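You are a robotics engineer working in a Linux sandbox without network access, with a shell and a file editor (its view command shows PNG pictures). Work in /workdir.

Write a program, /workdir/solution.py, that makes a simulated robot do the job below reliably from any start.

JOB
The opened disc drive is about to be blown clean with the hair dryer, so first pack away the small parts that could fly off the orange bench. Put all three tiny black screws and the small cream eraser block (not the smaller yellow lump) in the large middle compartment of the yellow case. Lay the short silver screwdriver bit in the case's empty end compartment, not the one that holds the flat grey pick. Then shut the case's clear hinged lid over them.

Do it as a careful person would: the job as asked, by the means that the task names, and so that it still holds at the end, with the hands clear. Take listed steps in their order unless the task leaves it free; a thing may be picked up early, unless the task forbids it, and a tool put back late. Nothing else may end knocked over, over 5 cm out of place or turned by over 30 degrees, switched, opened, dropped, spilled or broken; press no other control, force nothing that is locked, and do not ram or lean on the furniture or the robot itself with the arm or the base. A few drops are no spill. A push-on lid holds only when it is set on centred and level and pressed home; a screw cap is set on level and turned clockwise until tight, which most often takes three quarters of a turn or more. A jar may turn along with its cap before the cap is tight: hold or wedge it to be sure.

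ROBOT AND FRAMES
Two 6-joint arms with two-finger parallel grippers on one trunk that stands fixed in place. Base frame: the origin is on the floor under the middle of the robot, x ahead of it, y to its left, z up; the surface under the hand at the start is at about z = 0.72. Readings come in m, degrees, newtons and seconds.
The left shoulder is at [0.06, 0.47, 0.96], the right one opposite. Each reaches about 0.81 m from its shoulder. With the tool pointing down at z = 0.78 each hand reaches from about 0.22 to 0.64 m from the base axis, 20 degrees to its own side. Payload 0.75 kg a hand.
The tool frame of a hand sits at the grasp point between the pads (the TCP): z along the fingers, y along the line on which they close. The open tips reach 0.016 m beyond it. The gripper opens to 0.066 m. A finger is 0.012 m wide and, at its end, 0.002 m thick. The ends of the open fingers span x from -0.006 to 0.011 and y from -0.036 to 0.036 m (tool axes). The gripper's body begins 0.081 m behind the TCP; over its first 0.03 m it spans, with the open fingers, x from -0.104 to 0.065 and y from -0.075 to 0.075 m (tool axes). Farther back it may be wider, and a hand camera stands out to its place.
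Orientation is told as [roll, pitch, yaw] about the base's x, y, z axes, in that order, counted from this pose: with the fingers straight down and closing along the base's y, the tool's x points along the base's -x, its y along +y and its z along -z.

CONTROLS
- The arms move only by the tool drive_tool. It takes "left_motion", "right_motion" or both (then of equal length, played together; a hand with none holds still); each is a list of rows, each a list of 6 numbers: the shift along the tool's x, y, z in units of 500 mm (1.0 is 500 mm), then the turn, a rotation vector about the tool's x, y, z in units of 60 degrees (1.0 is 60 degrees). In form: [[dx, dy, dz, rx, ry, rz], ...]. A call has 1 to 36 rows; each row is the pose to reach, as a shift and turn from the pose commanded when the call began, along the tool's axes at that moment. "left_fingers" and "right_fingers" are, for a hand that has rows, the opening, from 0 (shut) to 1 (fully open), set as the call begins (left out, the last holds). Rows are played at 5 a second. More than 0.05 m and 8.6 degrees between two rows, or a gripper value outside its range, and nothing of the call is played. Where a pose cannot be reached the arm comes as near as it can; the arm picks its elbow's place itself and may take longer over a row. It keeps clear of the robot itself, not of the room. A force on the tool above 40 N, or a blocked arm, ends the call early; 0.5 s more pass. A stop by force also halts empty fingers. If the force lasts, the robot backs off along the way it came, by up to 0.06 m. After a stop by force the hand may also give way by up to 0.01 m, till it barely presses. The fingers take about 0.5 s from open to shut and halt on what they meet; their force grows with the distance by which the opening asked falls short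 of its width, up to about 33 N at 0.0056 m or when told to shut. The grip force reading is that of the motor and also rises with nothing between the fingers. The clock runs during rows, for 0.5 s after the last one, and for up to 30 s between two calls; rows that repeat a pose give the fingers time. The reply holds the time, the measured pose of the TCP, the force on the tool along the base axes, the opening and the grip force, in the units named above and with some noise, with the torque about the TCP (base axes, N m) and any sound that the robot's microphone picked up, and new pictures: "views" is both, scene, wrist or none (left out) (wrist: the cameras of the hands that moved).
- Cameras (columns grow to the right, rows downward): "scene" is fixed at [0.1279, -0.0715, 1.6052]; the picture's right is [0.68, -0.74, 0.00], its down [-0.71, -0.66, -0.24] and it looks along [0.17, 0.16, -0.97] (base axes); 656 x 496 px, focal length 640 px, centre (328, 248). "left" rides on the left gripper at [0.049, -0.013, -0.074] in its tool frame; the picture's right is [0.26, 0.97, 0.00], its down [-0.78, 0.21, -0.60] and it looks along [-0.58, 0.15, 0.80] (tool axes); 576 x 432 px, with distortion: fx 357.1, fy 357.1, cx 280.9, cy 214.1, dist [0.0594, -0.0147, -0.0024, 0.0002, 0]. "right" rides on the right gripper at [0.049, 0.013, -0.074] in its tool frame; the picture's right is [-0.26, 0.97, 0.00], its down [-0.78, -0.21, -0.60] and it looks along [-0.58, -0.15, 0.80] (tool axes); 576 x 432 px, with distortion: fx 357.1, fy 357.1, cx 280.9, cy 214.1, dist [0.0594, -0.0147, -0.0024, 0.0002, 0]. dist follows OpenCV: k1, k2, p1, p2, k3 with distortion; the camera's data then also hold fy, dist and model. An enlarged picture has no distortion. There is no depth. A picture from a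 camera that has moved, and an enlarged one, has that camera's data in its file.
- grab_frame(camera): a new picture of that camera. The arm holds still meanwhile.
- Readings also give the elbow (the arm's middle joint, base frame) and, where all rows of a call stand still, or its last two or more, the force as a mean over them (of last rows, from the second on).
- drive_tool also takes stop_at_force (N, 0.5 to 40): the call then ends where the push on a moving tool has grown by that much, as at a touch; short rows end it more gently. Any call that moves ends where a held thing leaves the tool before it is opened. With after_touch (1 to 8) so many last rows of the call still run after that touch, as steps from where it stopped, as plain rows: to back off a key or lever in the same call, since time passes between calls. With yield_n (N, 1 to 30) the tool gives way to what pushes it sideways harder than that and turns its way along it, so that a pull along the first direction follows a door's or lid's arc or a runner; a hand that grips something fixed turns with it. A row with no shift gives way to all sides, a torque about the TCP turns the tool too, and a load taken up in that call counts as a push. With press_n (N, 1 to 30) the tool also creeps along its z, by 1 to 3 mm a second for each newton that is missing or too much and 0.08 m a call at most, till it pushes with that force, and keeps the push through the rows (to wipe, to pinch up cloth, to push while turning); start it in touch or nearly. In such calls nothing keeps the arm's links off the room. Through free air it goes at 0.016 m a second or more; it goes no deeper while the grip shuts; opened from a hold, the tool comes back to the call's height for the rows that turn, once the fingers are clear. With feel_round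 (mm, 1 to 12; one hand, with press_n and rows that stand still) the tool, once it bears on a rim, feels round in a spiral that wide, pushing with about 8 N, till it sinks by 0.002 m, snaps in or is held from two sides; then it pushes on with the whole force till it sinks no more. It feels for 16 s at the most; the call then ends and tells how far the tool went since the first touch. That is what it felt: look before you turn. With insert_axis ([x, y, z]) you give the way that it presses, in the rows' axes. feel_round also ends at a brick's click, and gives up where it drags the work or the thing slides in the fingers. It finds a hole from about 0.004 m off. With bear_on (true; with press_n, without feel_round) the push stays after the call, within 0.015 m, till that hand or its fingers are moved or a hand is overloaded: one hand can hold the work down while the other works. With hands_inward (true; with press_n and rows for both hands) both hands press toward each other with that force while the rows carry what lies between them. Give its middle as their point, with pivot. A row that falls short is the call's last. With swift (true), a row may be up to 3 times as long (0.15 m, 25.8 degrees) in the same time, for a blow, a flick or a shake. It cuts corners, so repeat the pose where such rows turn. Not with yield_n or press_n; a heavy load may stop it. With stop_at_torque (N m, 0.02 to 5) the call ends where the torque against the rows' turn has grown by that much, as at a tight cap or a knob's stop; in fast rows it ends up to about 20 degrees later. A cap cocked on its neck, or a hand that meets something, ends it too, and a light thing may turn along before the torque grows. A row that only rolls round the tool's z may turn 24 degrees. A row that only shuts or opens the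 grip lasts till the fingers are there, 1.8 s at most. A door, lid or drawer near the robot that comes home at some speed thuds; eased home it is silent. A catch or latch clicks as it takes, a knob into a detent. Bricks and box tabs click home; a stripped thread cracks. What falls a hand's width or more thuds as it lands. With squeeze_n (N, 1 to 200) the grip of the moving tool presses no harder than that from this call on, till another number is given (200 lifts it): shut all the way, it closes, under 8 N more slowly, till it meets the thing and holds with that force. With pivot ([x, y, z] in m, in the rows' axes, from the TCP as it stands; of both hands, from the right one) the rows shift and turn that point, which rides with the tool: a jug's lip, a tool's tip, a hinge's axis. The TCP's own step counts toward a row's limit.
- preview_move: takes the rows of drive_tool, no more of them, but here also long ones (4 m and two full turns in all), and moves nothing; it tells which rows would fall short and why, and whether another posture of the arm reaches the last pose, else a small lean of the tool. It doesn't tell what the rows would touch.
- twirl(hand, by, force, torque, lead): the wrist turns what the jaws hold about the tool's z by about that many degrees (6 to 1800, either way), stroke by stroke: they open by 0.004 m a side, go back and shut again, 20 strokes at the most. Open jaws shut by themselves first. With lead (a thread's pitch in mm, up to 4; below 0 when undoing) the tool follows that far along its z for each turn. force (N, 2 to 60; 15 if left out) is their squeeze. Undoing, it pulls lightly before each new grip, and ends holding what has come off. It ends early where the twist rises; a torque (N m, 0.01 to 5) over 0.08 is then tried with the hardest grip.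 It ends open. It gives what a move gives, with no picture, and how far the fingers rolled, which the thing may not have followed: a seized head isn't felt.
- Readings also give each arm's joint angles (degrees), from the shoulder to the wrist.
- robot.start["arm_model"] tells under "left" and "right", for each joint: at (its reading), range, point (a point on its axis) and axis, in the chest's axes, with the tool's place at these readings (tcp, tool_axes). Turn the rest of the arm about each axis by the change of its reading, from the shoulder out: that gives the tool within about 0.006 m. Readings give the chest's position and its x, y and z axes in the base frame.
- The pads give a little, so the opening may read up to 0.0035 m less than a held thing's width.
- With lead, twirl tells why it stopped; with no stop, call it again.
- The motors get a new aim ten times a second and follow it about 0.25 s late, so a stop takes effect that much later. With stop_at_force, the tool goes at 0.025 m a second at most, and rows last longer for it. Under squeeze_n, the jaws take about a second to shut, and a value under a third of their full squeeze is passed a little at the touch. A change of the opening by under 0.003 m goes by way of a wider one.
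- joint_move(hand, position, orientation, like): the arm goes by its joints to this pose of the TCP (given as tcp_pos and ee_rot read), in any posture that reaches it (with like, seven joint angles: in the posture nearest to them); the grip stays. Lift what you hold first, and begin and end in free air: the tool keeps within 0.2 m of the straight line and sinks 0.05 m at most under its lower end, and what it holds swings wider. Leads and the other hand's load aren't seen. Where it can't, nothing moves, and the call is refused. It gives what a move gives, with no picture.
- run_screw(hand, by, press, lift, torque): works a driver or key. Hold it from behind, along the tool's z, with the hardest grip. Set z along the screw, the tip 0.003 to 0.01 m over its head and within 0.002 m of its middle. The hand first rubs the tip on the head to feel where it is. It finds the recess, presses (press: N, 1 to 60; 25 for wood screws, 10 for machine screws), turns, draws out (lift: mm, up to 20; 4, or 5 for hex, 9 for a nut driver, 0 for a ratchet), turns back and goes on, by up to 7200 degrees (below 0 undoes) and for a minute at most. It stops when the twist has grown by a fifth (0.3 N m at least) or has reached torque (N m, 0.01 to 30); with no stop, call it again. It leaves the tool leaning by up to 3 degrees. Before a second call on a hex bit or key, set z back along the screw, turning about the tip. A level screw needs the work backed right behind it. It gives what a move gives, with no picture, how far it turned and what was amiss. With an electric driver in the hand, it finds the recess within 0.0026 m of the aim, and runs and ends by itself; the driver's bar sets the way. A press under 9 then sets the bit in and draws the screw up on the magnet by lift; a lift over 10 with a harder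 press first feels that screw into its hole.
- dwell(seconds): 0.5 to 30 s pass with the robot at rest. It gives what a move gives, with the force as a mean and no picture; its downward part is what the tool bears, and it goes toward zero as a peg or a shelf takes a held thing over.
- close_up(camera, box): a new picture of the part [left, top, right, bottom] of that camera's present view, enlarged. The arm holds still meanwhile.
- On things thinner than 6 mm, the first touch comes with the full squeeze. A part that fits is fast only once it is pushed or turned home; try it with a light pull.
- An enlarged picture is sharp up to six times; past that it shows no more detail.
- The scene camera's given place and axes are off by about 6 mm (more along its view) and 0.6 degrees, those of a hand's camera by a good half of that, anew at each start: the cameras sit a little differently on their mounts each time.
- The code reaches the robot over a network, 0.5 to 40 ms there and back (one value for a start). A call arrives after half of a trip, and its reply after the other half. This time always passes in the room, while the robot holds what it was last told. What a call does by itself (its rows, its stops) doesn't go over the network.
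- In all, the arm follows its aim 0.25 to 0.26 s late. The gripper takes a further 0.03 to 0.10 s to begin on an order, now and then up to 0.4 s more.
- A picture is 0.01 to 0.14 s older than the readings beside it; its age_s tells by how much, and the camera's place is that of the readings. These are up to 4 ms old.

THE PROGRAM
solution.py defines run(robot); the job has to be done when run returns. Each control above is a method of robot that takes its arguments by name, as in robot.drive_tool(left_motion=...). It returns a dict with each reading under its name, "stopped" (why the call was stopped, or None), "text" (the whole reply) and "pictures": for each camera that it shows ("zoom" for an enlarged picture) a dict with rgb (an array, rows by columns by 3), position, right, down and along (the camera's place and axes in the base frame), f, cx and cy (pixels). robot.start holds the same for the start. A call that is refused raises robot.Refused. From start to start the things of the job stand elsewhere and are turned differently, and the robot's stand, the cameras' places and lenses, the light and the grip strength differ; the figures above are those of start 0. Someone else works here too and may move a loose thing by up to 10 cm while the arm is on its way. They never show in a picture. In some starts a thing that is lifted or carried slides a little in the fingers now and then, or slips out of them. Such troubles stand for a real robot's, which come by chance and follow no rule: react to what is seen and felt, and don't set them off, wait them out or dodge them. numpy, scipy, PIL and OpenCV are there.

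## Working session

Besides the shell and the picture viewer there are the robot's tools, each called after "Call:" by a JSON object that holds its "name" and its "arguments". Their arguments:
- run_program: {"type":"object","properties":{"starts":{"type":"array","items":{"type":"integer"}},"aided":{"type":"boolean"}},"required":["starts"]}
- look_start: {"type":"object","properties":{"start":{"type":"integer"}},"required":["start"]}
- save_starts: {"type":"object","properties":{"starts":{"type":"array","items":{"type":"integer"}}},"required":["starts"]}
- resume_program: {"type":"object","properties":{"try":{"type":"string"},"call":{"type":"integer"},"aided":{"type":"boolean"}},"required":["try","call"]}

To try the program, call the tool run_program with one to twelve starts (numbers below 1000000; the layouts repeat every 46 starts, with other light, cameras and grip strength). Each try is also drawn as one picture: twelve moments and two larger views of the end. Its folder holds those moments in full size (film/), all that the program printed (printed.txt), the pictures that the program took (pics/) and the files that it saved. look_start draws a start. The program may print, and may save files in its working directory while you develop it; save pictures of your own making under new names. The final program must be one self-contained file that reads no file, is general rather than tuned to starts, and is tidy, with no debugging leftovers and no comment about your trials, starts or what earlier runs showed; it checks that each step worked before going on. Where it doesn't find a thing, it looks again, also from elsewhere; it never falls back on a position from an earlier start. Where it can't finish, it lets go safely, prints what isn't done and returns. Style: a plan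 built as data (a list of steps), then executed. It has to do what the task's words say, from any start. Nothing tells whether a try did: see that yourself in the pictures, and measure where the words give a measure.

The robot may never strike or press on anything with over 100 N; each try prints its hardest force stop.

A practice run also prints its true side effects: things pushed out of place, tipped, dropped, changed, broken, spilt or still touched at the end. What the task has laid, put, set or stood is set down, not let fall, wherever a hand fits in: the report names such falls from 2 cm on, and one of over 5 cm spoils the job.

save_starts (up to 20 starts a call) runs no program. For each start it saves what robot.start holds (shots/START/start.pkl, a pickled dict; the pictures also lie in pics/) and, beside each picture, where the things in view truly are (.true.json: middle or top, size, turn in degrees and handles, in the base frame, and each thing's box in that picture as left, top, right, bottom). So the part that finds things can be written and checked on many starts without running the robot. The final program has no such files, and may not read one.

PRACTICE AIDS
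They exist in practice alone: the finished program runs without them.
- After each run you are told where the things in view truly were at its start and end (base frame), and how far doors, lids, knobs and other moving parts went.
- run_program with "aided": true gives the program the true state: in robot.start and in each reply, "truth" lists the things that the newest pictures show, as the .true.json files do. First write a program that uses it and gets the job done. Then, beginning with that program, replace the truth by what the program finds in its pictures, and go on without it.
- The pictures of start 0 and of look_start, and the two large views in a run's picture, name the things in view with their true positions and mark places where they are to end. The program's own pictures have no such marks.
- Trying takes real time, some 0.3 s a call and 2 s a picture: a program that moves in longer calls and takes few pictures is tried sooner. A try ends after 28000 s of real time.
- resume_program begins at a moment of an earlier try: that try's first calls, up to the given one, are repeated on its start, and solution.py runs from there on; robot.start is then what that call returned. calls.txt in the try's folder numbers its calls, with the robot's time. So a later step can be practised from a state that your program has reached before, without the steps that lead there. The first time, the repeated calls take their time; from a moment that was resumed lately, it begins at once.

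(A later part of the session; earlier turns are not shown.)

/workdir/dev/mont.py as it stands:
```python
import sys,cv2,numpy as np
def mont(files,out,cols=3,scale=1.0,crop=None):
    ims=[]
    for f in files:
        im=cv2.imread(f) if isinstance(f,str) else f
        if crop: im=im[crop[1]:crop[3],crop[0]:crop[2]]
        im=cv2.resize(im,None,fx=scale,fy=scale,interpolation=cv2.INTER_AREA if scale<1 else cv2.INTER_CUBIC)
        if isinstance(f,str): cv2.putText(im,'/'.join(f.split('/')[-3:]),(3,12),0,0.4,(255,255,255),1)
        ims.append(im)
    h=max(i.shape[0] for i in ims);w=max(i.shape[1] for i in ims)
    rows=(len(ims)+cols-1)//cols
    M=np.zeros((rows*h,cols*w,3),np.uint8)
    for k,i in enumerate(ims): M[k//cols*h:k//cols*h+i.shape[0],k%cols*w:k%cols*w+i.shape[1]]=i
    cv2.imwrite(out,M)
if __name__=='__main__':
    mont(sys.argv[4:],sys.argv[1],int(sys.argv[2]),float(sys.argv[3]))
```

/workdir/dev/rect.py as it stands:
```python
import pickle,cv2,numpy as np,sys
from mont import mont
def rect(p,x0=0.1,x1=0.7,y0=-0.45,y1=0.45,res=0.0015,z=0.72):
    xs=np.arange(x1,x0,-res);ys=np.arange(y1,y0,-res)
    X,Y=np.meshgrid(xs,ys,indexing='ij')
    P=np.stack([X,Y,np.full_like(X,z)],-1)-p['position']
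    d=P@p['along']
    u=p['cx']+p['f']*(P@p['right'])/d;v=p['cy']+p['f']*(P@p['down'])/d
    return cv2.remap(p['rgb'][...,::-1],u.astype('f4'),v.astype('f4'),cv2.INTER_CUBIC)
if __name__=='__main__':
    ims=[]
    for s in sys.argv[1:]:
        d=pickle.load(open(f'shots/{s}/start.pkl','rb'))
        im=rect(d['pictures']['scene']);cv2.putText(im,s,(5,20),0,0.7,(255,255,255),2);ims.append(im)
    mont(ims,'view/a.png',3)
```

```bash
cd /workdir; P=runs/004_start0/pics; python3 dev/mont.py view/a.png 3 1.2 $P/00[234]_zoom.png; python3 dev/mont.py view/b.png 3 1 $P/00[5679]_left.png $P/0{38,55,66,67}_left.png $P/073_right.png;python3 dev/mont.py view/c.png 3 0.9 $P/0{66,67,71}_scene.png; python3 -c "
import pickle
L=pickle.load(open('runs/004_start0/log.pkl','rb'))
for i in (59,60): print(L[i][2]['text'])
"; sed -n 55,66p runs/004_start0/calls.txt
```

```text
clock: 47.8
left_tcp_pos: [0.3775, -0.0396, 0.8695]
left_ee_rot: [1.0, -1.3, -79.2]
left_force: [-7.7, 12.9, 1.5]
left_ft_torque: [-0.2, -0.14, 0.05]
left_finger_gap: 0.0198
left_finger_force: 0.1
left_joint angles: [58.2, 65.8, 0.0, 16.4, -0.5, 96.3, -21.1]
left_elbow: [0.2171, 0.2169, 1.0291]
left hand out of reach, approached as far as the arm can: row 11 (row 11: joint 2 at its end (1 is at the shoulder); short by 0.008 m and 3.0 degrees)
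right_tcp_pos: [0.3287, -0.5008, 0.947]
right_ee_rot: [0.8, 0.3, 0.1]
right_force: [3.7, 0.5, -1.0]
right_ft_torque: [0.0, 0.04, 0.0]
right_finger_gap: 0.0659
right_finger_force: 0.1
right_joint angles: [-7.1, -11.9, 0.0, 125.2, 0.8, 67.1, -7.5]
right_elbow: [0.057, -0.4701, 1.266]
left joints allow a turn about the tool's z of: [150.0, -190.0]
chest position: [0.0, 0.0001, 0.9599]
chest axes: [[1.0, 0.0, 0.0], [0.0, 1.0, 0.0], [0.0, 0.0, 1.0]]
clock: 48.7
left_tcp_pos: [0.3755, -0.0446, 0.8474]
left_ee_rot: [1.0, -1.0, -82.8]
left_force: [-4.7, 10.1, 2.8]
left_ft_torque: [0.17, 0.08, 0.03]
left_finger_gap: 0.0198
left_finger_force: 0.0
left_joint angles: [58.7, 68.2, 0.0, 15.9, -0.5, 94.6, -24.2]
left_elbow: [0.216, 0.2129, 1.016]
left hand out of reach, approached as far as the arm can: row 2 (row 2: joint 2 at its end (1 is at the shoulder); short by 0.024 m and 4.0 degrees)
right_tcp_pos: [0.3288, -0.5007, 0.9473]
right_ee_rot: [0.8, 0.3, 0.1]
right_force: [4.0, -0.7, -0.8]
right_ft_torque: [-0.04, 0.04, -0.01]
right_finger_gap: 0.0659
right_finger_force: 0.0
right_joint angles: [-7.1, -11.9, 0.0, 125.2, 0.8, 67.1, -7.5]
right_elbow: [0.056, -0.47, 1.2659]
left joints allow a turn about the tool's z of: [150.0, -200.0]
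chest position: [0.0, 0.0001, 0.9599]
chest axes: [[1.0, 0.0, 0.0], [0.0, 1.0, 0.0], [0.0, 0.0, 1.0]]
55 42.3 s drive_tool
56 43.0 s drive_tool
57 43.7 s drive_tool
58 45.0 s drive_tool
59 47.8 s drive_tool
60 48.7 s drive_tool
61 51.5 s drive_tool
62 54.4 s drive_tool
63 56.1 s drive_tool
64 59.0 s drive_tool
65 59.0 s grab_frame
```

View /workdir/view/a.png

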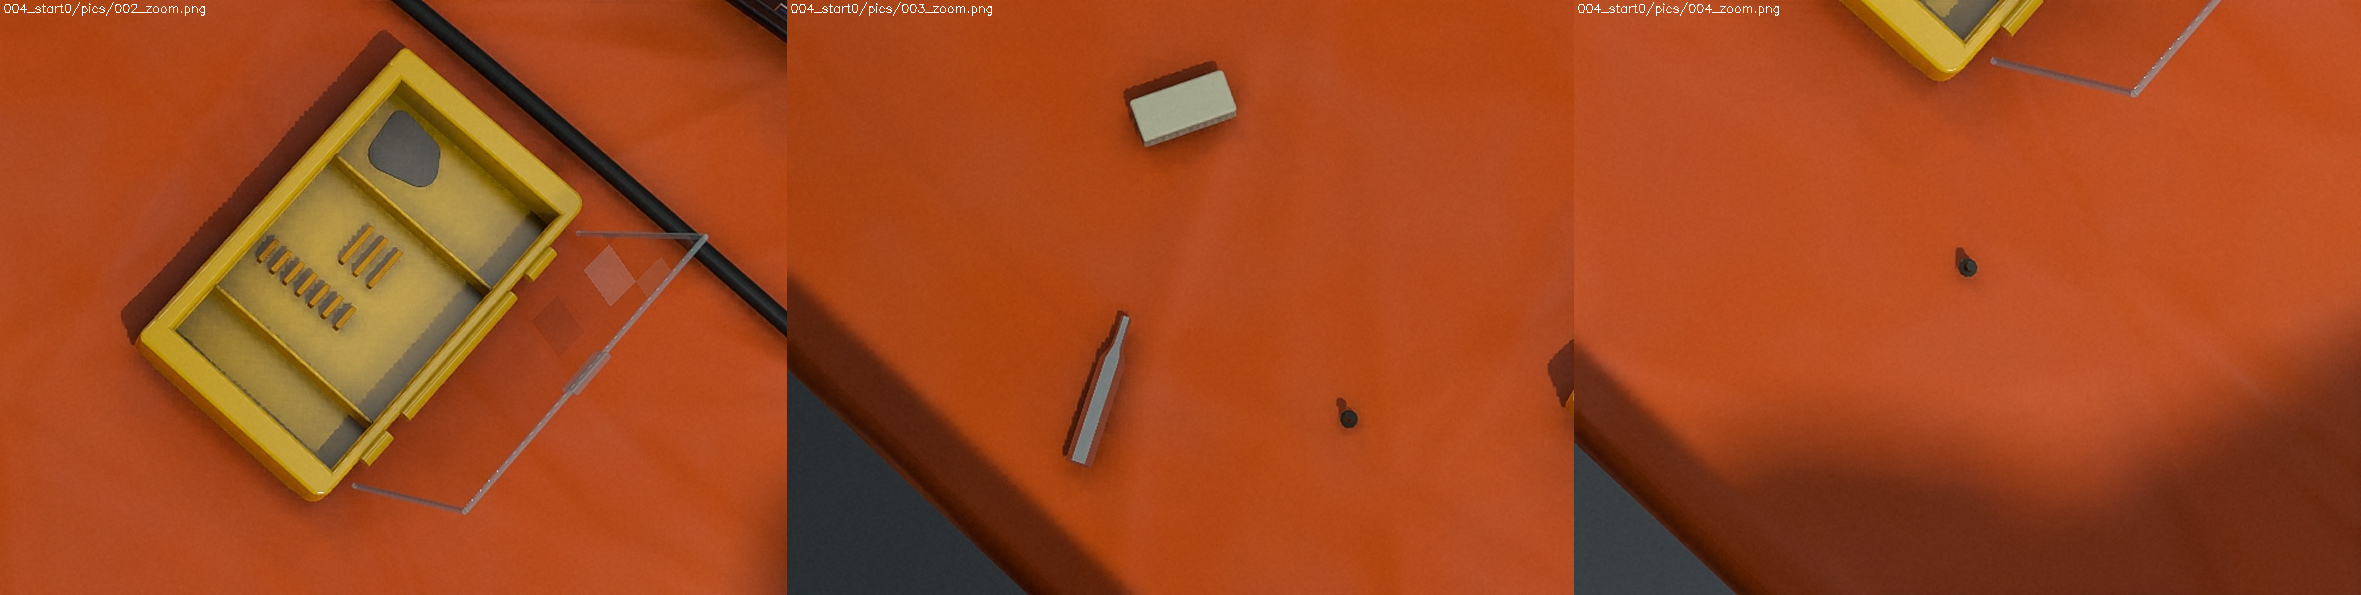

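View /workdir/view/b.png

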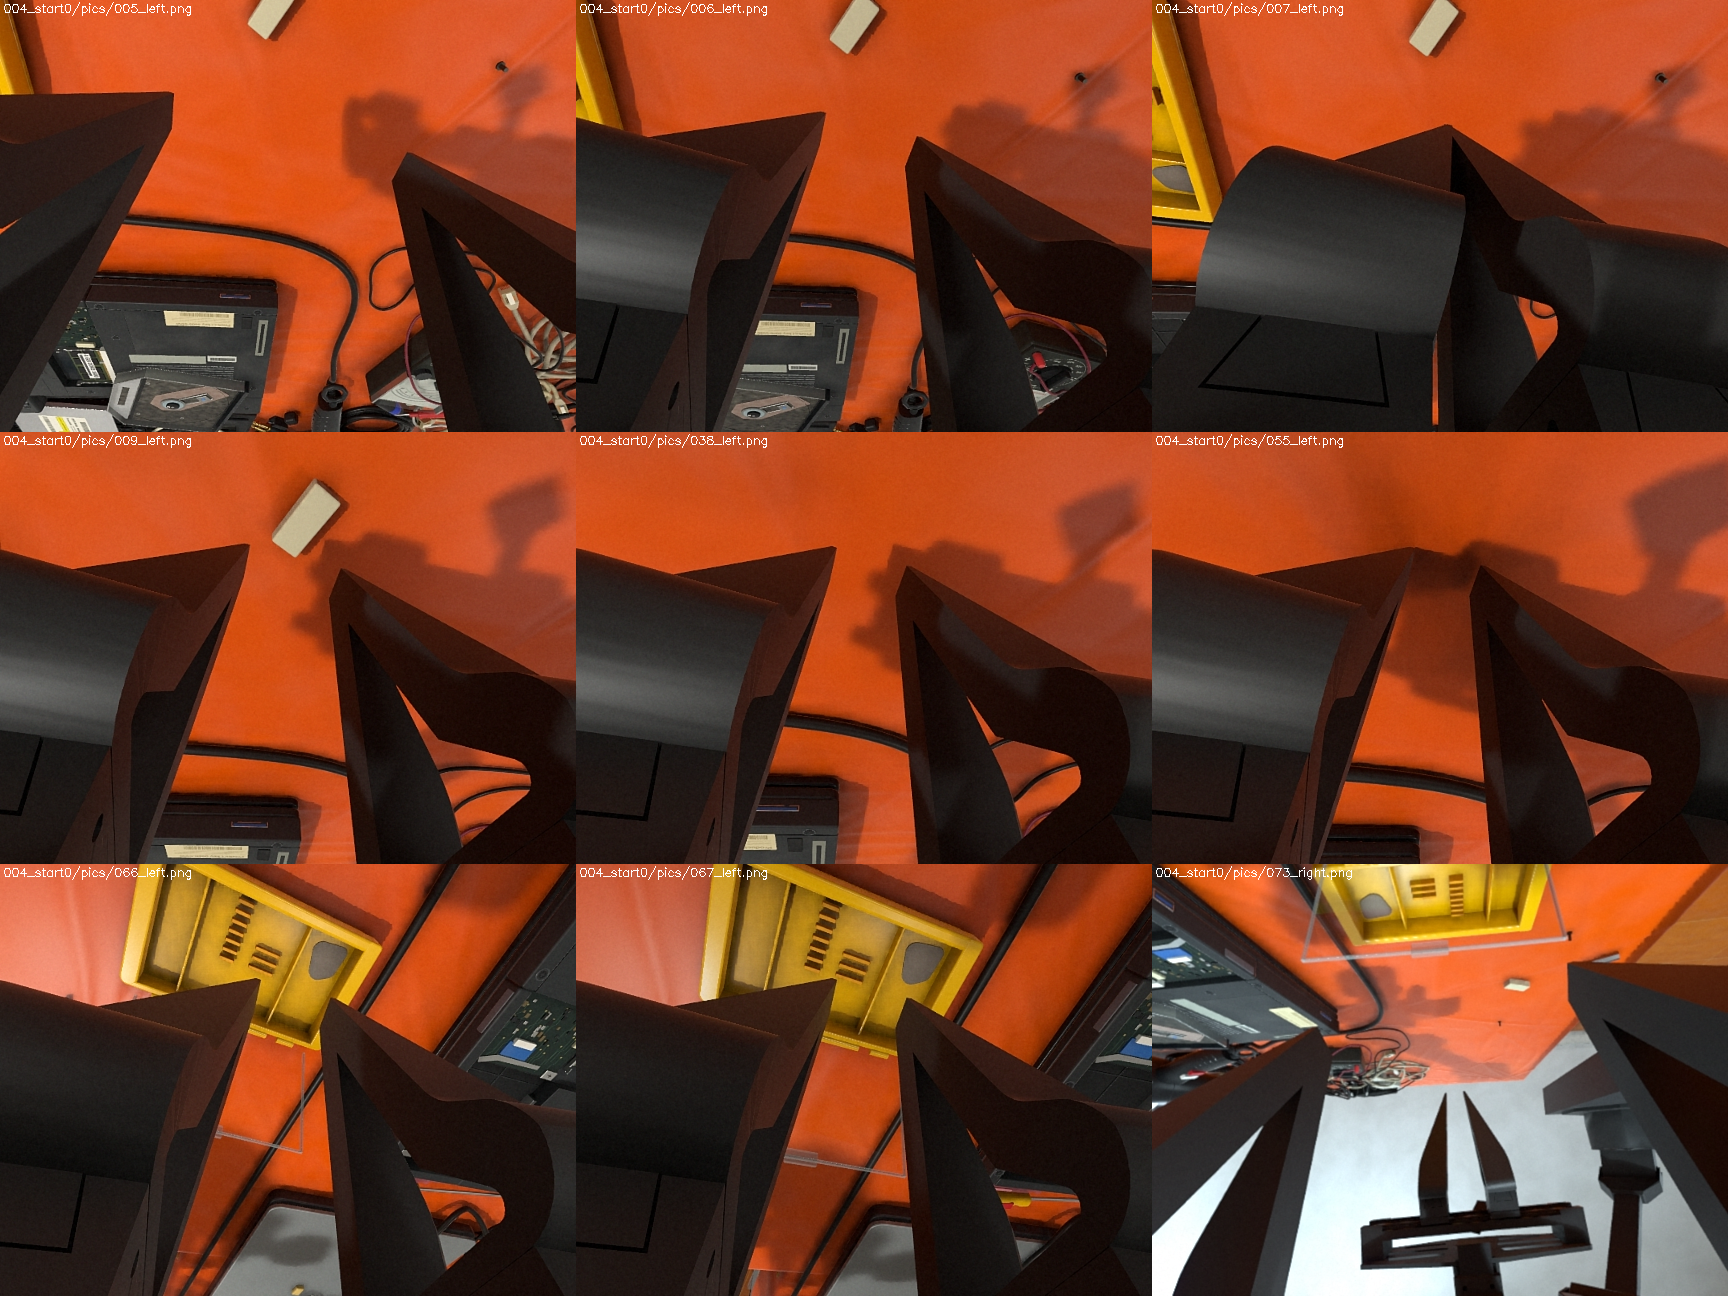

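```bash
cd /workdir; cat > dev/kin0.py <<'E'
import numpy as np,pickle
from scipy.spatial.transform import Rotation as Rot
R0=np.diag([-1.,1,-1])
def rot_of(e): return Rot.from_euler('xyz',e,degrees=True).as_matrix()@R0
def T_of(p,R):
    T=np.eye(4);T[:3,:3]=R;T[:3,3]=p;return T
class Kin:
    def __init__(s,start,h):
        m=start['arm_model'][h]; idx=[0,1,3,4,5,6]
        A=np.array(start['chest axes']).T; c=np.array(start['chest position'])
        s.q0=np.radians(np.array(m['at'])[idx]); s.pt=np.array(m['point'])[idx]@A.T+c
        ax=np.array(m['axis'])[idx]@A.T; s.ax=ax/np.linalg.norm(ax,axis=1)[:,None]
        s.T0=T_of(A@np.array(m['tcp'])+c,Rot.from_matrix(A@np.array(m['tool_axes']).T).as_matrix())
    def fk(s,q,jac=False):
        T=np.eye(4);P=[];A=[]
        for i in range(6):
            P.append(T[:3,:3]@s.pt[i]+T[:3,3]);A.append(T[:3,:3]@s.ax[i])
            R=Rot.from_rotvec(s.ax[i]*(q[i]-s.q0[i])).as_matrix()
            T=T@T_of(s.pt[i]-R@s.pt[i],R)
        T=T@s.T0
        if jac: return T,np.array([np.r_[np.cross(a,T[:3,3]-p),a] for a,p in zip(A,P)]).T
        return T
    def ik(s,T,q):
        q=q.copy()
        for i in range(20):
            F,J=s.fk(q,True)
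            e=np.r_[T[:3,3]-F[:3,3],Rot.from_matrix(T[:3,:3]@F[:3,:3].T).as_rotvec()]
            q+=np.linalg.solve(J.T@J+1e-8*np.eye(6),J.T@e)
        return q
def qof(r,h): return np.radians(np.array(r[h+'_joint angles'])[[0,1,3,4,5,6]])
def Tr(r,h): return T_of(r[h+'_tcp_pos'],rot_of(r[h+'_ee_rot']))
if __name__=='__main__':
    np.set_printoptions(precision=2,suppress=True,linewidth=200)
    L=pickle.load(open('runs/004_start0/log.pkl','rb'))
    h='left';k=Kin(L[0][2],h);C=Tr(L[0][2],h)
    for i,(n,kw,r) in enumerate(L):
        if h+'_tcp_pos' not in r: continue
        if h+'_motion' in kw:
            row=np.array(kw[h+'_motion'][-1]);C=C@T_of(row[:3]*0.5,Rot.from_rotvec(row[3:]*60,degrees=True).as_matrix())
        q=qof(r,h);T,J=k.fk(q,True);M=Tr(r,h)
        qm=k.ik(M,q)
        if i%2 or i<10 or i>56: print(i,'fkerr',(T[:3,3]-M[:3,3])*1000,'cmd-q',np.degrees(k.ik(C,q)-qm),'tau',-J.T@np.r_[r[h+'_force'],r[h+'_ft_torque']])
E
python3 dev/kin0.py
```

```text
0 fkerr [-0.25  0.04  0.31] cmd-q [0. 0. 0. 0. 0. 0.] tau [-0.08  0.21  0.12 -0.03 -0.05  0.02]
1 fkerr [ 0.56 -0.15 -0.07] cmd-q [ 0.26 -0.44  0.1  -0.67  0.08  0.72] tau [-0.32  0.13  4.11 -0.15  2.77  0.  ]
5 fkerr [-0.2   0.04 -0.09] cmd-q [ 0.38  0.74 -0.23  0.06  0.12  0.05] tau [ 0.27 -1.42 -5.01 -0.01 -2.71 -0.02]
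6 fkerr [-0.32  0.14 -0.43] cmd-q [ 0.16  0.58  0.09  0.42 -0.32 -0.45] tau [-0.12 -0.21 -3.88  0.01 -2.41 -0.03]
7 fkerr [-0.04 -0.15  0.41] cmd-q [-0.06  0.39  0.37  0.42 -0.41 -0.27] tau [ 0.06  0.63 -0.66  0.15 -0.95  0.05]
8 fkerr [-0.19 -0.12  0.19] cmd-q [ 0.22  0.53  0.91  0.31 -0.7  -0.08] tau [0.17 2.28 1.7  0.08 0.16 0.04]
9 fkerr [ 0.31 -0.03  0.29] cmd-q [ 0.21  0.53  0.79  0.16 -0.41 -0.  ] tau [0.34 2.45 1.94 0.16 0.21 0.06]
11 fkerr [0.36 0.09 0.23] cmd-q [-0.17  0.55  0.2   0.26 -0.13 -0.44] tau [-0.4   1.33 -0.89 -0.21 -1.2  -0.05]
13 fkerr [ 0.23 -0.53 -0.03] cmd-q [-0.12  0.64 -0.32  0.22  0.15 -0.36] tau [-0.05 -0.79 -4.66 -0.11 -2.61 -0.07]
15 fkerr [ 0.25 -0.06 -0.72] cmd-q [ 0.27  0.3   0.33  0.22 -0.16  0.02] tau [0.27 1.49 2.36 0.1  1.   0.03]
17 fkerr [-0.3   0.01 -0.41] cmd-q [ 0.22 -0.08  0.29  0.3  -0.19 -0.07] tau [ 0.02  1.4   3.13 -0.05  1.4   0.  ]
19 fkerr [-0.36  0.07 -0.55] cmd-q [-0.04 -0.54  0.45  0.26 -0.38 -0.31] tau [ 0.71  0.69  3.47  0.13  1.85 -0.07]
21 fkerr [0.45 0.16 0.33] cmd-q [-0.1  -1.    0.44  0.18 -0.19 -0.31] tau [-0.07  0.21  3.79 -0.12  2.19 -0.05]
23 fkerr [ 0.23  0.48 -0.19] cmd-q [ 0.15 -0.5  -0.23  0.29  0.03 -0.13] tau [-0.07 -2.43 -3.22 -0.06 -1.08 -0.03]
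25 fkerr [-0.29 -0.3  -0.18] cmd-q [ 0.24 -0.   -0.53  0.29  0.19 -0.04] tau [ 0.27 -1.79 -3.58  0.08 -1.55 -0.01]
27 fkerr [-0.42  0.16 -0.17] cmd-q [ 0.15 -0.55 -0.36  0.21  0.29 -0.08] tau [-0.04 -2.35 -2.56 -0.05 -0.68 -0.02]
29 fkerr [-0.31  0.04 -0.24] cmd-q [ 0.12 -0.98 -0.29  0.28  0.22 -0.14] tau [-0.13 -2.32 -1.32 -0.09  0.13  0.  ]
31 fkerr [-0.25 -0.31  0.42] cmd-q [ 0.17 -0.48 -0.15  0.21 -0.35 -0.06] tau [ 0.21 -2.   -2.12  0.02 -0.93 -0.03]
33 fkerr [-0.3  -0.06  0.38] cmd-q [ 0.13  0.   -0.09  0.29 -0.25 -0.16] tau [-0.1  -1.26 -2.86 -0.09 -1.68 -0.05]
35 fkerr [ 0.2   0.28 -0.16] cmd-q [-0.3   0.86 -0.3   0.22 -0.28 -0.44] tau [-0.3  -0.13 -3.17 -0.2  -2.24 -0.08]
37 fkerr [ 0.11  0.72 -0.38] cmd-q [-0.25  0.8  -0.22  0.31 -0.39 -0.46] tau [-0.14  0.28 -3.21 -0.11 -2.4  -0.06]
39 fkerr [-0.17  0.18 -0.52] cmd-q [-0.17  0.82 -0.2   0.32 -0.42 -0.38] tau [-0.15 -0.5  -3.77 -0.14 -2.53 -0.04]
41 fkerr [-0.34  0.06 -0.35] cmd-q [-0.15  0.78 -0.24  0.32 -0.34 -0.46] tau [ 0.04 -0.3  -3.54 -0.01 -2.45 -0.02]
43 fkerr [-0.23 -0.06  0.01] cmd-q [-0.14  0.74 -0.25  0.32 -0.29 -0.46] tau [-0.59 -0.25 -3.33 -0.27 -2.3  -0.04]
45 fkerr [0.62 0.03 0.5 ] cmd-q [-0.13  0.77 -0.02  0.34 -0.41 -0.37] tau [-0.57  0.72 -3.24 -0.17 -2.49  0.03]
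47 fkerr [-0.38 -0.13 -0.2 ] cmd-q [-0.12  1.53 -0.05  0.25 -1.06  0.01] tau [-0.16  3.2  -4.92  0.   -4.18  0.14]
51 fkerr [ 0.16 -0.3   0.18] cmd-q [-0.16  1.14 -0.03  0.24 -0.7   0.07] tau [ 0.26  3.74 -2.63 -0.01 -2.71  0.08]
53 fkerr [0.4  0.24 0.07] cmd-q [-0.12  0.35  0.08  0.23 -0.15  0.12] tau [-0.2   0.54 -1.03 -0.15 -0.63  0.02]
55 fkerr [-0.02  0.19 -0.14] cmd-q [-0.1  -0.5   0.32  0.28 -0.05 -0.09] tau [-0.21 -0.68  0.62 -0.11  0.86 -0.04]
57 fkerr [ 0.28  0.33 -0.23] cmd-q [-0.1  -1.25  0.32  0.23  0.13 -0.15] tau [ 0.3  -0.62  3.57  0.07  2.75  0.  ]
58 fkerr [ 0.11  0.49 -0.37] cmd-q [-0.12 -1.38 -0.65  0.14  0.54 -0.17] tau [-0.   -3.34 -2.07 -0.05  0.06  0.01]
59 fkerr [0.45 0.03 0.16] cmd-q [ 0.97 -6.98 14.97  0.31 -7.92 -9.77] tau [ 0.23 -0.21 -1.69  0.08 -2.75 -0.05]
60 fkerr [-0.4  -0.38 -0.18] cmd-q [  1.88   4.64   0.32   0.53  -3.51 -16.08] tau [ 0.79  0.26 -1.21  0.27 -2.38 -0.03]
61 fkerr [ 0.36 -0.19  0.55] cmd-q [    1.02  1106.36 -2207.46     0.11  1100.85   -16.09] tau [-0.06  1.58  6.55  0.06  5.83  0.01]
62 fkerr [-0.12 -0.13  0.22] cmd-q [   1.06  224.43 -447.12    0.13  222.45  -15.95] tau [0.29 1.13 5.51 0.19 4.99 0.06]
63 fkerr [-0.66  0.04 -0.69] cmd-q [  1.07  20.15 -34.5    0.16  14.17 -16.33] tau [-0.52  1.13  5.32 -0.08  4.82  0.09]
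64 fkerr [ 0.13  0.4  -0.63] cmd-q [    1.06 -1073.76  2153.3      0.52 -1080.2    -16.81] tau [-0.37  0.14  3.75 -0.05  3.78 -0.03]
```

```bash
cd /workdir; cat > /tmp/a.py <<'E'
import sys; sys.path.insert(0,'dev')
from rect import *
L=pickle.load(open('runs/004_start0/log.pkl','rb'))
p=L[2][2]['pictures']['zoom']
im=rect(p,0.29,0.47,-0.17,-0.01,0.0002,0.738)
for i in range(0,900,50):
    cv2.line(im,(0,i),(8,i),(255,255,255));cv2.putText(im,'%.0f'%(470-i*0.2),(10,i+4),0,0.4,(255,255,255))
    cv2.line(im,(i,0),(i,8),(255,255,255));cv2.putText(im,'%.0f'%(-10-i*0.2),(i-10,20),0,0.4,(255,255,255))
a=cv2.resize(cv2.imread('runs/004_start0/pics/073_right.png')[0:432,130:460],None,fx=2.08,fy=2.08,interpolation=cv2.INTER_CUBIC)
mont([im,a],'view/a.png',2)
E
python3 /tmp/a.py
```

```text
(no output)
```

View /workdir/view/a.png

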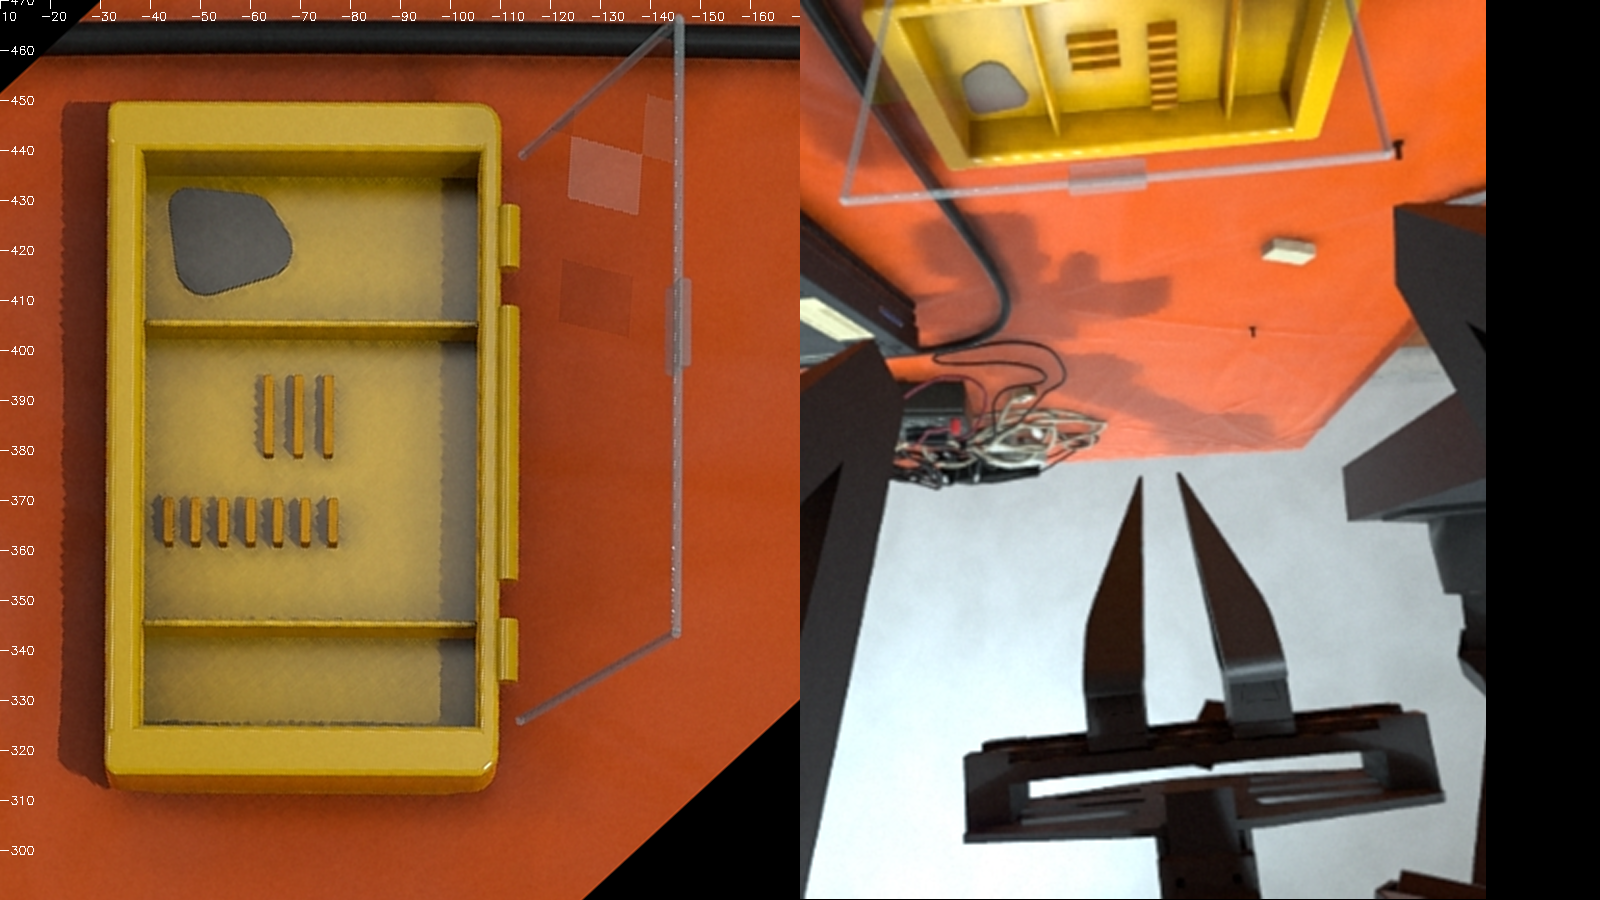

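```bash
cd /workdir; cat > dev/k1.py <<'E'
import numpy as np, cv2, pickle, time
from scipy.spatial.transform import Rotation as Rot
DOWN=np.diag([-1.,1,-1])
JOINTS=[0,1,3,4,5,6]
def rotm(v): return cv2.Rodrigues(np.asarray(v,float))[0]
def rotv(R): return Rot.from_matrix(R).as_rotvec()
def pose(p=(0,0,0),R=np.eye(3)):
    T=np.eye(4);T[:3,:3]=R;T[:3,3]=p;return T
def inv(T): return pose(-T[:3,:3].T@T[:3,3],T[:3,:3].T)
def twist(x): return pose(x[:3],rotm(x[3:]))
def apply(T,P): return np.asarray(P)@T[:3,:3].T+T[:3,3]
def unit(v): return np.asarray(v,float)/np.linalg.norm(v)
def Tr(r,h): return pose(r[h+'_tcp_pos'],Rot.from_euler('xyz',r[h+'_ee_rot'],degrees=True).as_matrix()@DOWN)
def qof(r,h): return np.radians(np.array(r[h+'_joint angles'])[JOINTS])
def camT(p): return pose(p['position'],Rot.from_matrix(np.array([p['right'],p['down'],p['along']]).T).as_matrix())
class Kin:
    def __init__(s,start,h):
        m=start['arm_model'][h]
        A=np.array(start['chest axes']).T; c=np.array(start['chest position'])
        s.q0=np.radians(np.array(m['at'])[JOINTS]); s.pt=np.array(m['point'])[JOINTS]@A.T+c
        s.lim=np.radians(np.array(m['range'])[JOINTS])
        ax=np.array(m['axis'])[JOINTS]@A.T; s.ax=ax/np.linalg.norm(ax,axis=1)[:,None]
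        s.T0=pose(A@np.array(m['tcp'])+c,Rot.from_matrix(A@np.array(m['tool_axes']).T).as_matrix())
    def fk(s,q,jac=False):
        R=np.eye(3);t=np.zeros(3);P=np.empty((6,3));A=np.empty((6,3))
        for i in range(6):
            P[i]=R@s.pt[i]+t;A[i]=R@s.ax[i]
            R=R@rotm(s.ax[i]*(q[i]-s.q0[i]));t=P[i]-R@s.pt[i]
        T=pose(t,R)@s.T0
        if jac: return T,np.vstack([np.cross(A,T[:3,3]-P).T,A.T]),P,A
        return T
    def ik(s,T,q):
        q=q.copy()
        for i in range(40):
            F,J,_,_=s.fk(q,True)
            e=np.r_[T[:3,3]-F[:3,3],rotv(T[:3,:3]@F[:3,:3].T)]
            if np.abs(e).max()<1e-5: return q
            d=np.linalg.solve(J.T@J+1e-6*np.eye(6),J.T@e)
            q+=d*min(1,0.4/np.abs(d).max())
        return None
    def ok(s,q,m=4): return q is not None and (q>s.lim[:,0]+np.radians(m)).all() and (q<s.lim[:,1]-np.radians(m)).all()
class Rec:
    def __init__(s,robot): s.r=robot;s.last=robot.start;s.log=[('start',{},robot.start)]
    def call(s,name,**kw):
        rep=getattr(s.r,name)(**kw); s.log.append((name,kw,rep))
        if 'left_tcp_pos' in rep: s.last=rep
        return rep
    def save(s): pickle.dump(s.log,open('log.pkl','wb'))
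class Arm:
    def __init__(s,b,h):
        s.b=b;s.h=h;s.k=Kin(b.r.start,h);s.cmd=Tr(b.last,h);s.qc=s.q()
        s.mount=inv(s.cmd)@camT(b.r.start['pictures'][h])
    def T(s): return Tr(s.b.last,s.h)
    def q(s): return s.k.ik(s.T(),qof(s.b.last,s.h))
    def play(s,Ts,f=None,**kw):
        rows=[]
        for T in Ts:
            D=inv(s.cmd)@T;rows.append([float(x) for x in np.r_[D[:3,3]/0.5,np.degrees(rotv(D[:3,:3]))/60]])
        k={s.h+'_motion':rows}
        if f is not None:k[s.h+'_fingers']=f
        r=s.b.call('drive_tool',**k,**kw);s.cmd=Ts[-1]
        ex=[l for l in r['text'].split('\n') if not l.startswith(('left_','right_','chest','clock','left joints','right joints'))]
        if ex or r['stopped']: print('   !!',r['stopped'],ex)
        return r
    def jgo(s,q,f=None,hold=0,**kw):
        n=1
        while True:
            Ts=[s.k.fk(s.qc+(q-s.qc)*i/n) for i in range(n+1)]
            if all(np.linalg.norm(a[:3,3]-b[:3,3])<0.04 and np.linalg.norm(rotv(a[:3,:3].T@b[:3,:3]))<0.14 for a,b in zip(Ts,Ts[1:])):break
            n+=1
        q0=s.q();Ts=Ts[1:]+[Ts[-1]]*hold
        while len(Ts)>36: s.play(Ts[:30],f);Ts=Ts[30:]
        r=s.play(Ts,f,**kw);s.qc=q
        print(len(s.b.log)-1,s.h,'dq',np.round(np.degrees(q-q0),1),'lag',np.round(np.degrees(q-s.q()),2))
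        return r
E
cat > dev/e2.py <<'E'
def proj(p,X):
    d=np.array(X)-p['position']; z=d@p['along']
    return p['cx']+p['f']*(d@p['right'])/z,p['cy']+p['f']*(d@p['down'])/z
def run(robot):
    np.set_printoptions(suppress=True,linewidth=200)
    b=Rec(robot);rng=np.random.default_rng(1)
    try:
        A={h:Arm(b,h) for h in ('left','right')}
        park={h:A[h].k.ik(pose([0.33,0.5 if h=='left' else -0.5,0.95],DOWN),A[h].q()) for h in A}
        A['left'].jgo(park['left']); r=A['right'].jgo(park['right'],views='scene')
        c=np.array([t for t in r['truth'] if t['name']=='screw case'][0]['centre'])
        u,v=proj(r['pictures']['scene'],c); b.call('close_up',camera='scene',box=[int(u-80),int(v-60),int(u+80),int(v+60)])
        for h,a in A.items():
            n=0;qs=[]
            for it in range(3000):
                az=rng.uniform(-np.pi,np.pi);el=np.radians(rng.uniform(35,80));d=rng.uniform(0.2,0.26)
                al=np.array([np.cos(az)*np.cos(el),np.sin(az)*np.cos(el),-np.sin(el)])
                rt=unit(np.cross([0,0,1],al));R=np.array([rt,np.cross(al,rt),al]).T@rotm([0,0,rng.uniform(-0.6,0.6)])
                T=pose(c-al*d,R)@inv(a.mount)
                if T[2,3]<0.79 or T[2,2]>-0.8: continue
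                if T[2,3]<0.85 and np.linalg.norm(T[:2,3]-c[:2])<0.12: continue
                q=a.k.ik(T,park[h])
                if not a.k.ok(q,6) or abs(q[3])>1.2 or T[0,3]<0.25: continue
                qs.append(q)
                if len(qs)==14:break
            qs.sort(key=lambda q:q[5])
            for q in qs:
                up=a.qc.copy();up[1]-=0.15;a.jgo(up)
                up=q.copy();up[1]-=0.15;a.jgo(up)
                a.jgo(q,hold=2)
                b.call('close_up',camera=h,box=[90,70,474,358])
            up=a.qc.copy();up[1]-=0.25;a.jgo(up)
            a.jgo(park[h])
    finally:
        b.save()
E
cat dev/k1.py dev/e2.py > solution.py
```

```text
(no output)
```

Call:
{"name": "run_program", "arguments": {"starts": [0,1,2], "aided": true}}

```text
start 0: the program crashed; ended at 5 s after 2 calls; force stops 0; side effects: none; picture: runs/005_start0/film.png
truly, at the start (base frame, m): screw case middle well top [0.375, -0.072, 0.723], turned -90.0 degrees; eraser middle [0.305, 0.094, 0.723], turned 152.0 degrees; driver bit middle [0.236, 0.058, 0.723], turned 25.0 degrees; screw case near well top [0.333, -0.072, 0.723], turned -90.0 degrees; clear case lid middle [0.38, -0.126, 0.774], turned to 110.0 degrees (shut 0.0, open 180.0); red meter plug middle [0.551, 0.316, 0.758], turned -102.0 degrees; test lead middle [0.507, 0.325, 0.73]; prying pick middle [0.424, -0.055, 0.724], turned -90.0 degrees; screw case middle [0.38, -0.07, 0.729], turned -90.0 degrees; zero knob middle [0.604, 0.308, 0.755], turned to -0.0 degrees (shut -90.0, open 90.0); hair dryer cord middle [0.493, -0.253, 0.726]; range dial middle [0.587, 0.352, 0.756], turned to -0.0 degrees (shut 0.0, open 330.0); test lead middle [0.607, 0.364, 0.748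]; multimeter middle [0.623, 0.343, 0.737], turned -102.0 degrees; laser sled middle [0.685, 0.085, 0.76], slid to 0.0 (shut 0.0, open 0.016); near memory clip middle [0.617, -0.038, 0.748], turned to 0.0 degrees (shut 0.0, open 4.0)
truly, at the end (base frame, m): screw case middle well top [0.375, -0.072, 0.723], turned -90.0 degrees; eraser middle [0.305, 0.094, 0.723], turned 152.0 degrees; driver bit middle [0.236, 0.058, 0.723], turned 25.0 degrees; screw case near well top [0.333, -0.072, 0.723], turned -90.0 degrees; clear case lid middle [0.38, -0.126, 0.774], turned to 110.0 degrees (shut 0.0, open 180.0); phone plug middle [0.52, 0.517, 0.726], turned 98.0 degrees; white network cable middle [0.548, 0.482, 0.736]; white usb lead middle [0.551, 0.479, 0.734]; charger cable middle [0.551, 0.529, 0.726]; network plug middle [0.503, 0.356, 0.724], turned -137.0 degrees; test lead middle [0.507, 0.325, 0.73]; rosin lump middle [0.592, -0.443, 0.744], turned -90.0 degrees; red meter plug middle [0.551, 0.316, 0.758], turned -102.0 degrees; bottom cover middle [0.611, -0.556, 0.744], turned -89.0 degrees; solder coil middle [0.621, -0.467, 0.746], turned -90.0 degrees; range dial middle [0.587, 0.352, 0.756], turned to -0.0 degrees (shut 0.0, open 330.0)
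truly, parts that move: clear case lid turns from 0 (shut) to 180 (open) degrees: 110 at the start, 110 to 110 on the way, 110 at the end; zero knob turns from -90 (shut) to 90 (open) degrees: -0 at the start, -0 to -0 on the way, -0 at the end; range dial turns from 0 (shut) to 330 (open) degrees: -0 at the start, -0 to -0 on the way, -0 at the end; laser sled slides from 0 (shut) to 16 (open) mm: 0 at the start, 0 to 0 on the way, 0 at the end; near memory clip turns from 0 (shut) to 4 (open) degrees: 0 at the start, 0 to 0 on the way, 0 at the end; silver laptop lid turns from 0 (shut) to 130 (open) degrees: -0 at the start, -0 to -0 on the way, -0 at the end
1 left dq [-49.3 -31.7  37.1   0.1  -6.1 -49.3] lag [ 0.32 -0.9   0.26 -0.86 -0.26  0.85]
2 right dq [-48.  -24.3  41.3  -0.1 -17.7 -48.3] lag [ 0.27 -1.06  0.21 -0.64 -0.13  0.52]
Traceback (most recent call last):
  File "solution.py", line 86, in run
    c=np.array([t for t in r['truth'] if t['name']=='screw case'][0]['centre'])
               ~~~~~~~~~~~~~~~~~~~~~~~~~~~~~~~~~~~~~~~~~~~~~~~~~~^^^
IndexError: list index out of range

start 1: the program crashed; ended at 6 s after 2 calls; force stops 0; side effects: none; picture: runs/005_start1/film.png
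truly, at the start (base frame, m): screw case middle well top [0.475, -0.072, 0.723], turned -90.0 degrees; laptop screw middle [0.474, -0.009, 0.723], turned 174.0 degrees; laptop screw middle [0.43, -0.153, 0.723], turned -70.0 degrees; eraser middle [0.549, 0.126, 0.723], turned -89.0 degrees; driver bit middle [0.369, -0.043, 0.723], turned -61.0 degrees; screw case near well top [0.433, -0.072, 0.723], turned -90.0 degrees; clear case lid middle [0.48, -0.126, 0.774], turned to 110.0 degrees (shut 0.0, open 180.0); screw case middle [0.48, -0.07, 0.729], turned -90.0 degrees; prying pick middle [0.524, -0.055, 0.724], turned -90.0 degrees; test lead middle [0.607, 0.325, 0.73]; red meter plug middle [0.651, 0.316, 0.758], turned -102.0 degrees; hair dryer cord middle [0.593, -0.253, 0.726]; network plug middle [0.603, 0.356, 0.724], turned -137.0 degrees; near memory clip middle [0.717, -0.038, 0.748], turned to 0.0 degrees (shut 0.0, open 4.0); zero knob middle [0.704, 0.308, 0.755], turned to -0.0 degrees (shut -90.0, open 90.0); range dial middle [0.687, 0.352, 0.756], turned to -0.0 degrees (shut 0.0, open 330.0)
truly, at the end (base frame, m): screw case middle well top [0.475, -0.072, 0.723], turned -90.0 degrees; laptop screw middle [0.474, -0.009, 0.723], turned 174.0 degrees; eraser middle [0.549, 0.126, 0.723], turned -89.0 degrees; driver bit middle [0.369, -0.043, 0.723], turned -61.0 degrees; screw case near well top [0.433, -0.072, 0.723], turned -90.0 degrees; clear case lid middle [0.48, -0.126, 0.774], turned to 110.0 degrees (shut 0.0, open 180.0); floor fan vanes middle [0.283, -0.664, 0.99], turned to 0.0 degrees (shut 0.0, open 180.0); phone plug middle [0.62, 0.517, 0.726], turned 98.0 degrees; network plug middle [0.603, 0.356, 0.724], turned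 -137.0 degrees; white network cable middle [0.648, 0.482, 0.736]; white usb lead middle [0.651, 0.479, 0.734]; adapter lead middle [0.627, 0.633, 0.733]; charger cable middle [0.651, 0.529, 0.726]; test lead middle [0.607, 0.325, 0.73]; usb plug middle [0.661, 0.492, 0.731], turned 88.0 degrees; phone charger middle [0.662, 0.528, 0.731], turned 88.0 degrees
truly, parts that move: clear case lid turns from 0 (shut) to 180 (open) degrees: 110 at the start, 110 to 110 on the way, 110 at the end; near memory clip turns from 0 (shut) to 4 (open) degrees: 0 at the start, 0 to 0 on the way, 0 at the end; zero knob turns from -90 (shut) to 90 (open) degrees: -0 at the start, -0 to -0 on the way, -0 at the end; range dial turns from 0 (shut) to 330 (open) degrees: -0 at the start, -0 to -0 on the way, -0 at the end; floor fan vanes turns from 0 (shut) to 180 (open) degrees: 0 at the start, 0 to 0 on the way, 0 at the end
1 left dq [-52.8 -43.9  53.3  -0.1 -10.4 -52.6] lag [ 0.12 -0.96  0.63 -0.99 -0.48  0.5 ]
2 right dq [-48.5 -26.   42.5   0.1 -17.  -48.4] lag [-0.16 -1.23  0.51 -0.76 -0.26  0.13]
Traceback (most recent call last):
  File "solution.py", line 86, in run
    c=np.array([t for t in r['truth'] if t['name']=='screw case'][0]['centre'])
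               ~~~~~~~~~~~~~~~~~~~~~~~~~~~~~~~~~~~~~~~~~~~~~~~~~~^^^
IndexError: list index out of range

start 2: the program crashed; ended at 6 s after 2 calls; force stops 0; side effects: none; picture: runs/005_start2/film.png
truly, at the start (base frame, m): screw case middle well top [0.457, 0.002, 0.723], turned -45.0 degrees; laptop screw middle [0.577, -0.089, 0.723], turned -178.0 degrees; eraser middle [0.351, 0.151, 0.723], turned 111.0 degrees; driver bit middle [0.374, 0.019, 0.723], turned 41.0 degrees; screw case near well top [0.428, -0.027, 0.723], turned -45.0 degrees; clear case lid middle [0.499, -0.033, 0.774], turned to 110.0 degrees (shut 0.0, open 180.0); screw case middle [0.46, 0.007, 0.729], turned -45.0 degrees; laser sled middle [0.565, 0.333, 0.76], slid to 0.0 (shut 0.0, open 0.016); near memory clip middle [0.604, 0.198, 0.748], turned to 0.0 degrees (shut 0.0, open 4.0); drive spindle middle [0.602, 0.324, 0.76], turned to -0.0 degrees (shut 0.0, open 360.0); prying pick middle [0.48, 0.048, 0.724], turned -45.0 degrees; disc tray middle [0.593, 0.339, 0.756], slid to 0.0 (shut 0.0, open 0.095); disc drive middle [0.603, 0.323, 0.758], turned -56.0 degrees; memory module middle [0.623, 0.227, 0.746], turned -40.0 degrees; zero knob middle [0.351, 0.433, 0.755], turned to -0.0 degrees (shut -90.0, open 90.0); opened laptop middle [0.612, 0.231, 0.74], turned -40.0 degrees
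truly, at the end (base frame, m): screw case middle well top [0.457, 0.002, 0.723], turned -45.0 degrees; eraser middle [0.351, 0.151, 0.723], turned 111.0 degrees; driver bit middle [0.374, 0.019, 0.723], turned 41.0 degrees; screw case near well top [0.428, -0.027, 0.723], turned -45.0 degrees; clear case lid middle [0.499, -0.033, 0.774], turned to 110.0 degrees (shut 0.0, open 180.0); range dial middle [0.307, 0.452, 0.756], turned to -0.0 degrees (shut 0.0, open 330.0); test lead middle [0.313, 0.475, 0.748]; zero knob middle [0.351, 0.433, 0.755], turned to -0.0 degrees (shut -90.0, open 90.0); multimeter middle [0.34, 0.471, 0.737], turned -57.0 degrees; test probe middle [0.313, 0.557, 0.733], turned 39.0 degrees; test probe middle [0.378, 0.589, 0.741], turned -14.0 degrees; phone plug middle [0.292, 0.548, 0.726], turned -153.0 degrees; phone plug middle [0.282, 0.529, 0.723], turned -40.0 degrees; battery door middle [0.315, 0.561, 0.721], turned 36.0 degrees; network plug middle [0.278, 0.566, 0.726], turned -3.0 degrees; jack socket middle [0.413, 0.532, 0.726], turned -75.0 degrees
truly, parts that move: clear case lid turns from 0 (shut) to 180 (open) degrees: 110 at the start, 110 to 110 on the way, 110 at the end; laser sled slides from 0 (shut) to 16 (open) mm: 0 at the start, 0 to 0 on the way, 0 at the end; near memory clip turns from 0 (shut) to 4 (open) degrees: 0 at the start, 0 to 0 on the way, 0 at the end; drive spindle turns from 0 (shut) to 360 (open) degrees: -0 at the start, -0 to -0 on the way, -0 at the end; disc tray slides from 0 (shut) to 95 (open) mm: 0 at the start, 0 to 0 on the way, 0 at the end; zero knob turns from -90 (shut) to 90 (open) degrees: -0 at the start, -0 to -0 on the way, -0 at the end; range dial turns from 0 (shut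) to 330 (open) degrees: -0 at the start, -0 to -0 on the way, -0 at the end
1 left dq [-39.4 -29.6  37.3  -0.2  -8.5 -39.3] lag [-0.15 -1.25  0.61 -0.55 -0.23  0.26]
2 right dq [-52.4 -41.9  53.9  -0.1 -12.7 -52.4] lag [ 0.03 -1.02  0.24 -1.    0.07  0.62]
Traceback (most recent call last):
  File "solution.py", line 86, in run
    c=np.array([t for t in r['truth'] if t['name']=='screw case'][0]['centre'])
               ~~~~~~~~~~~~~~~~~~~~~~~~~~~~~~~~~~~~~~~~~~~~~~~~~~^^^
IndexError: list index out of range
```

```bash
cd /workdir; sed -i "s/c=np.array(\[t for t in r\['truth'\] if t\['name'\]=='screw case'\]\[0\]\['centre'\])/c=np.array([t for t in robot.start['truth'] if t['name']=='screw case middle well'][0]['top'])+[0.004,0.003,0.006]/" dev/e2.py; cat dev/k1.py dev/e2.py > solution.py; grep -n "middle well" solution.py
```

```text
86:        c=np.array([t for t in robot.start['truth'] if t['name']=='screw case middle well'][0]['top'])+[0.004,0.003,0.006]
```

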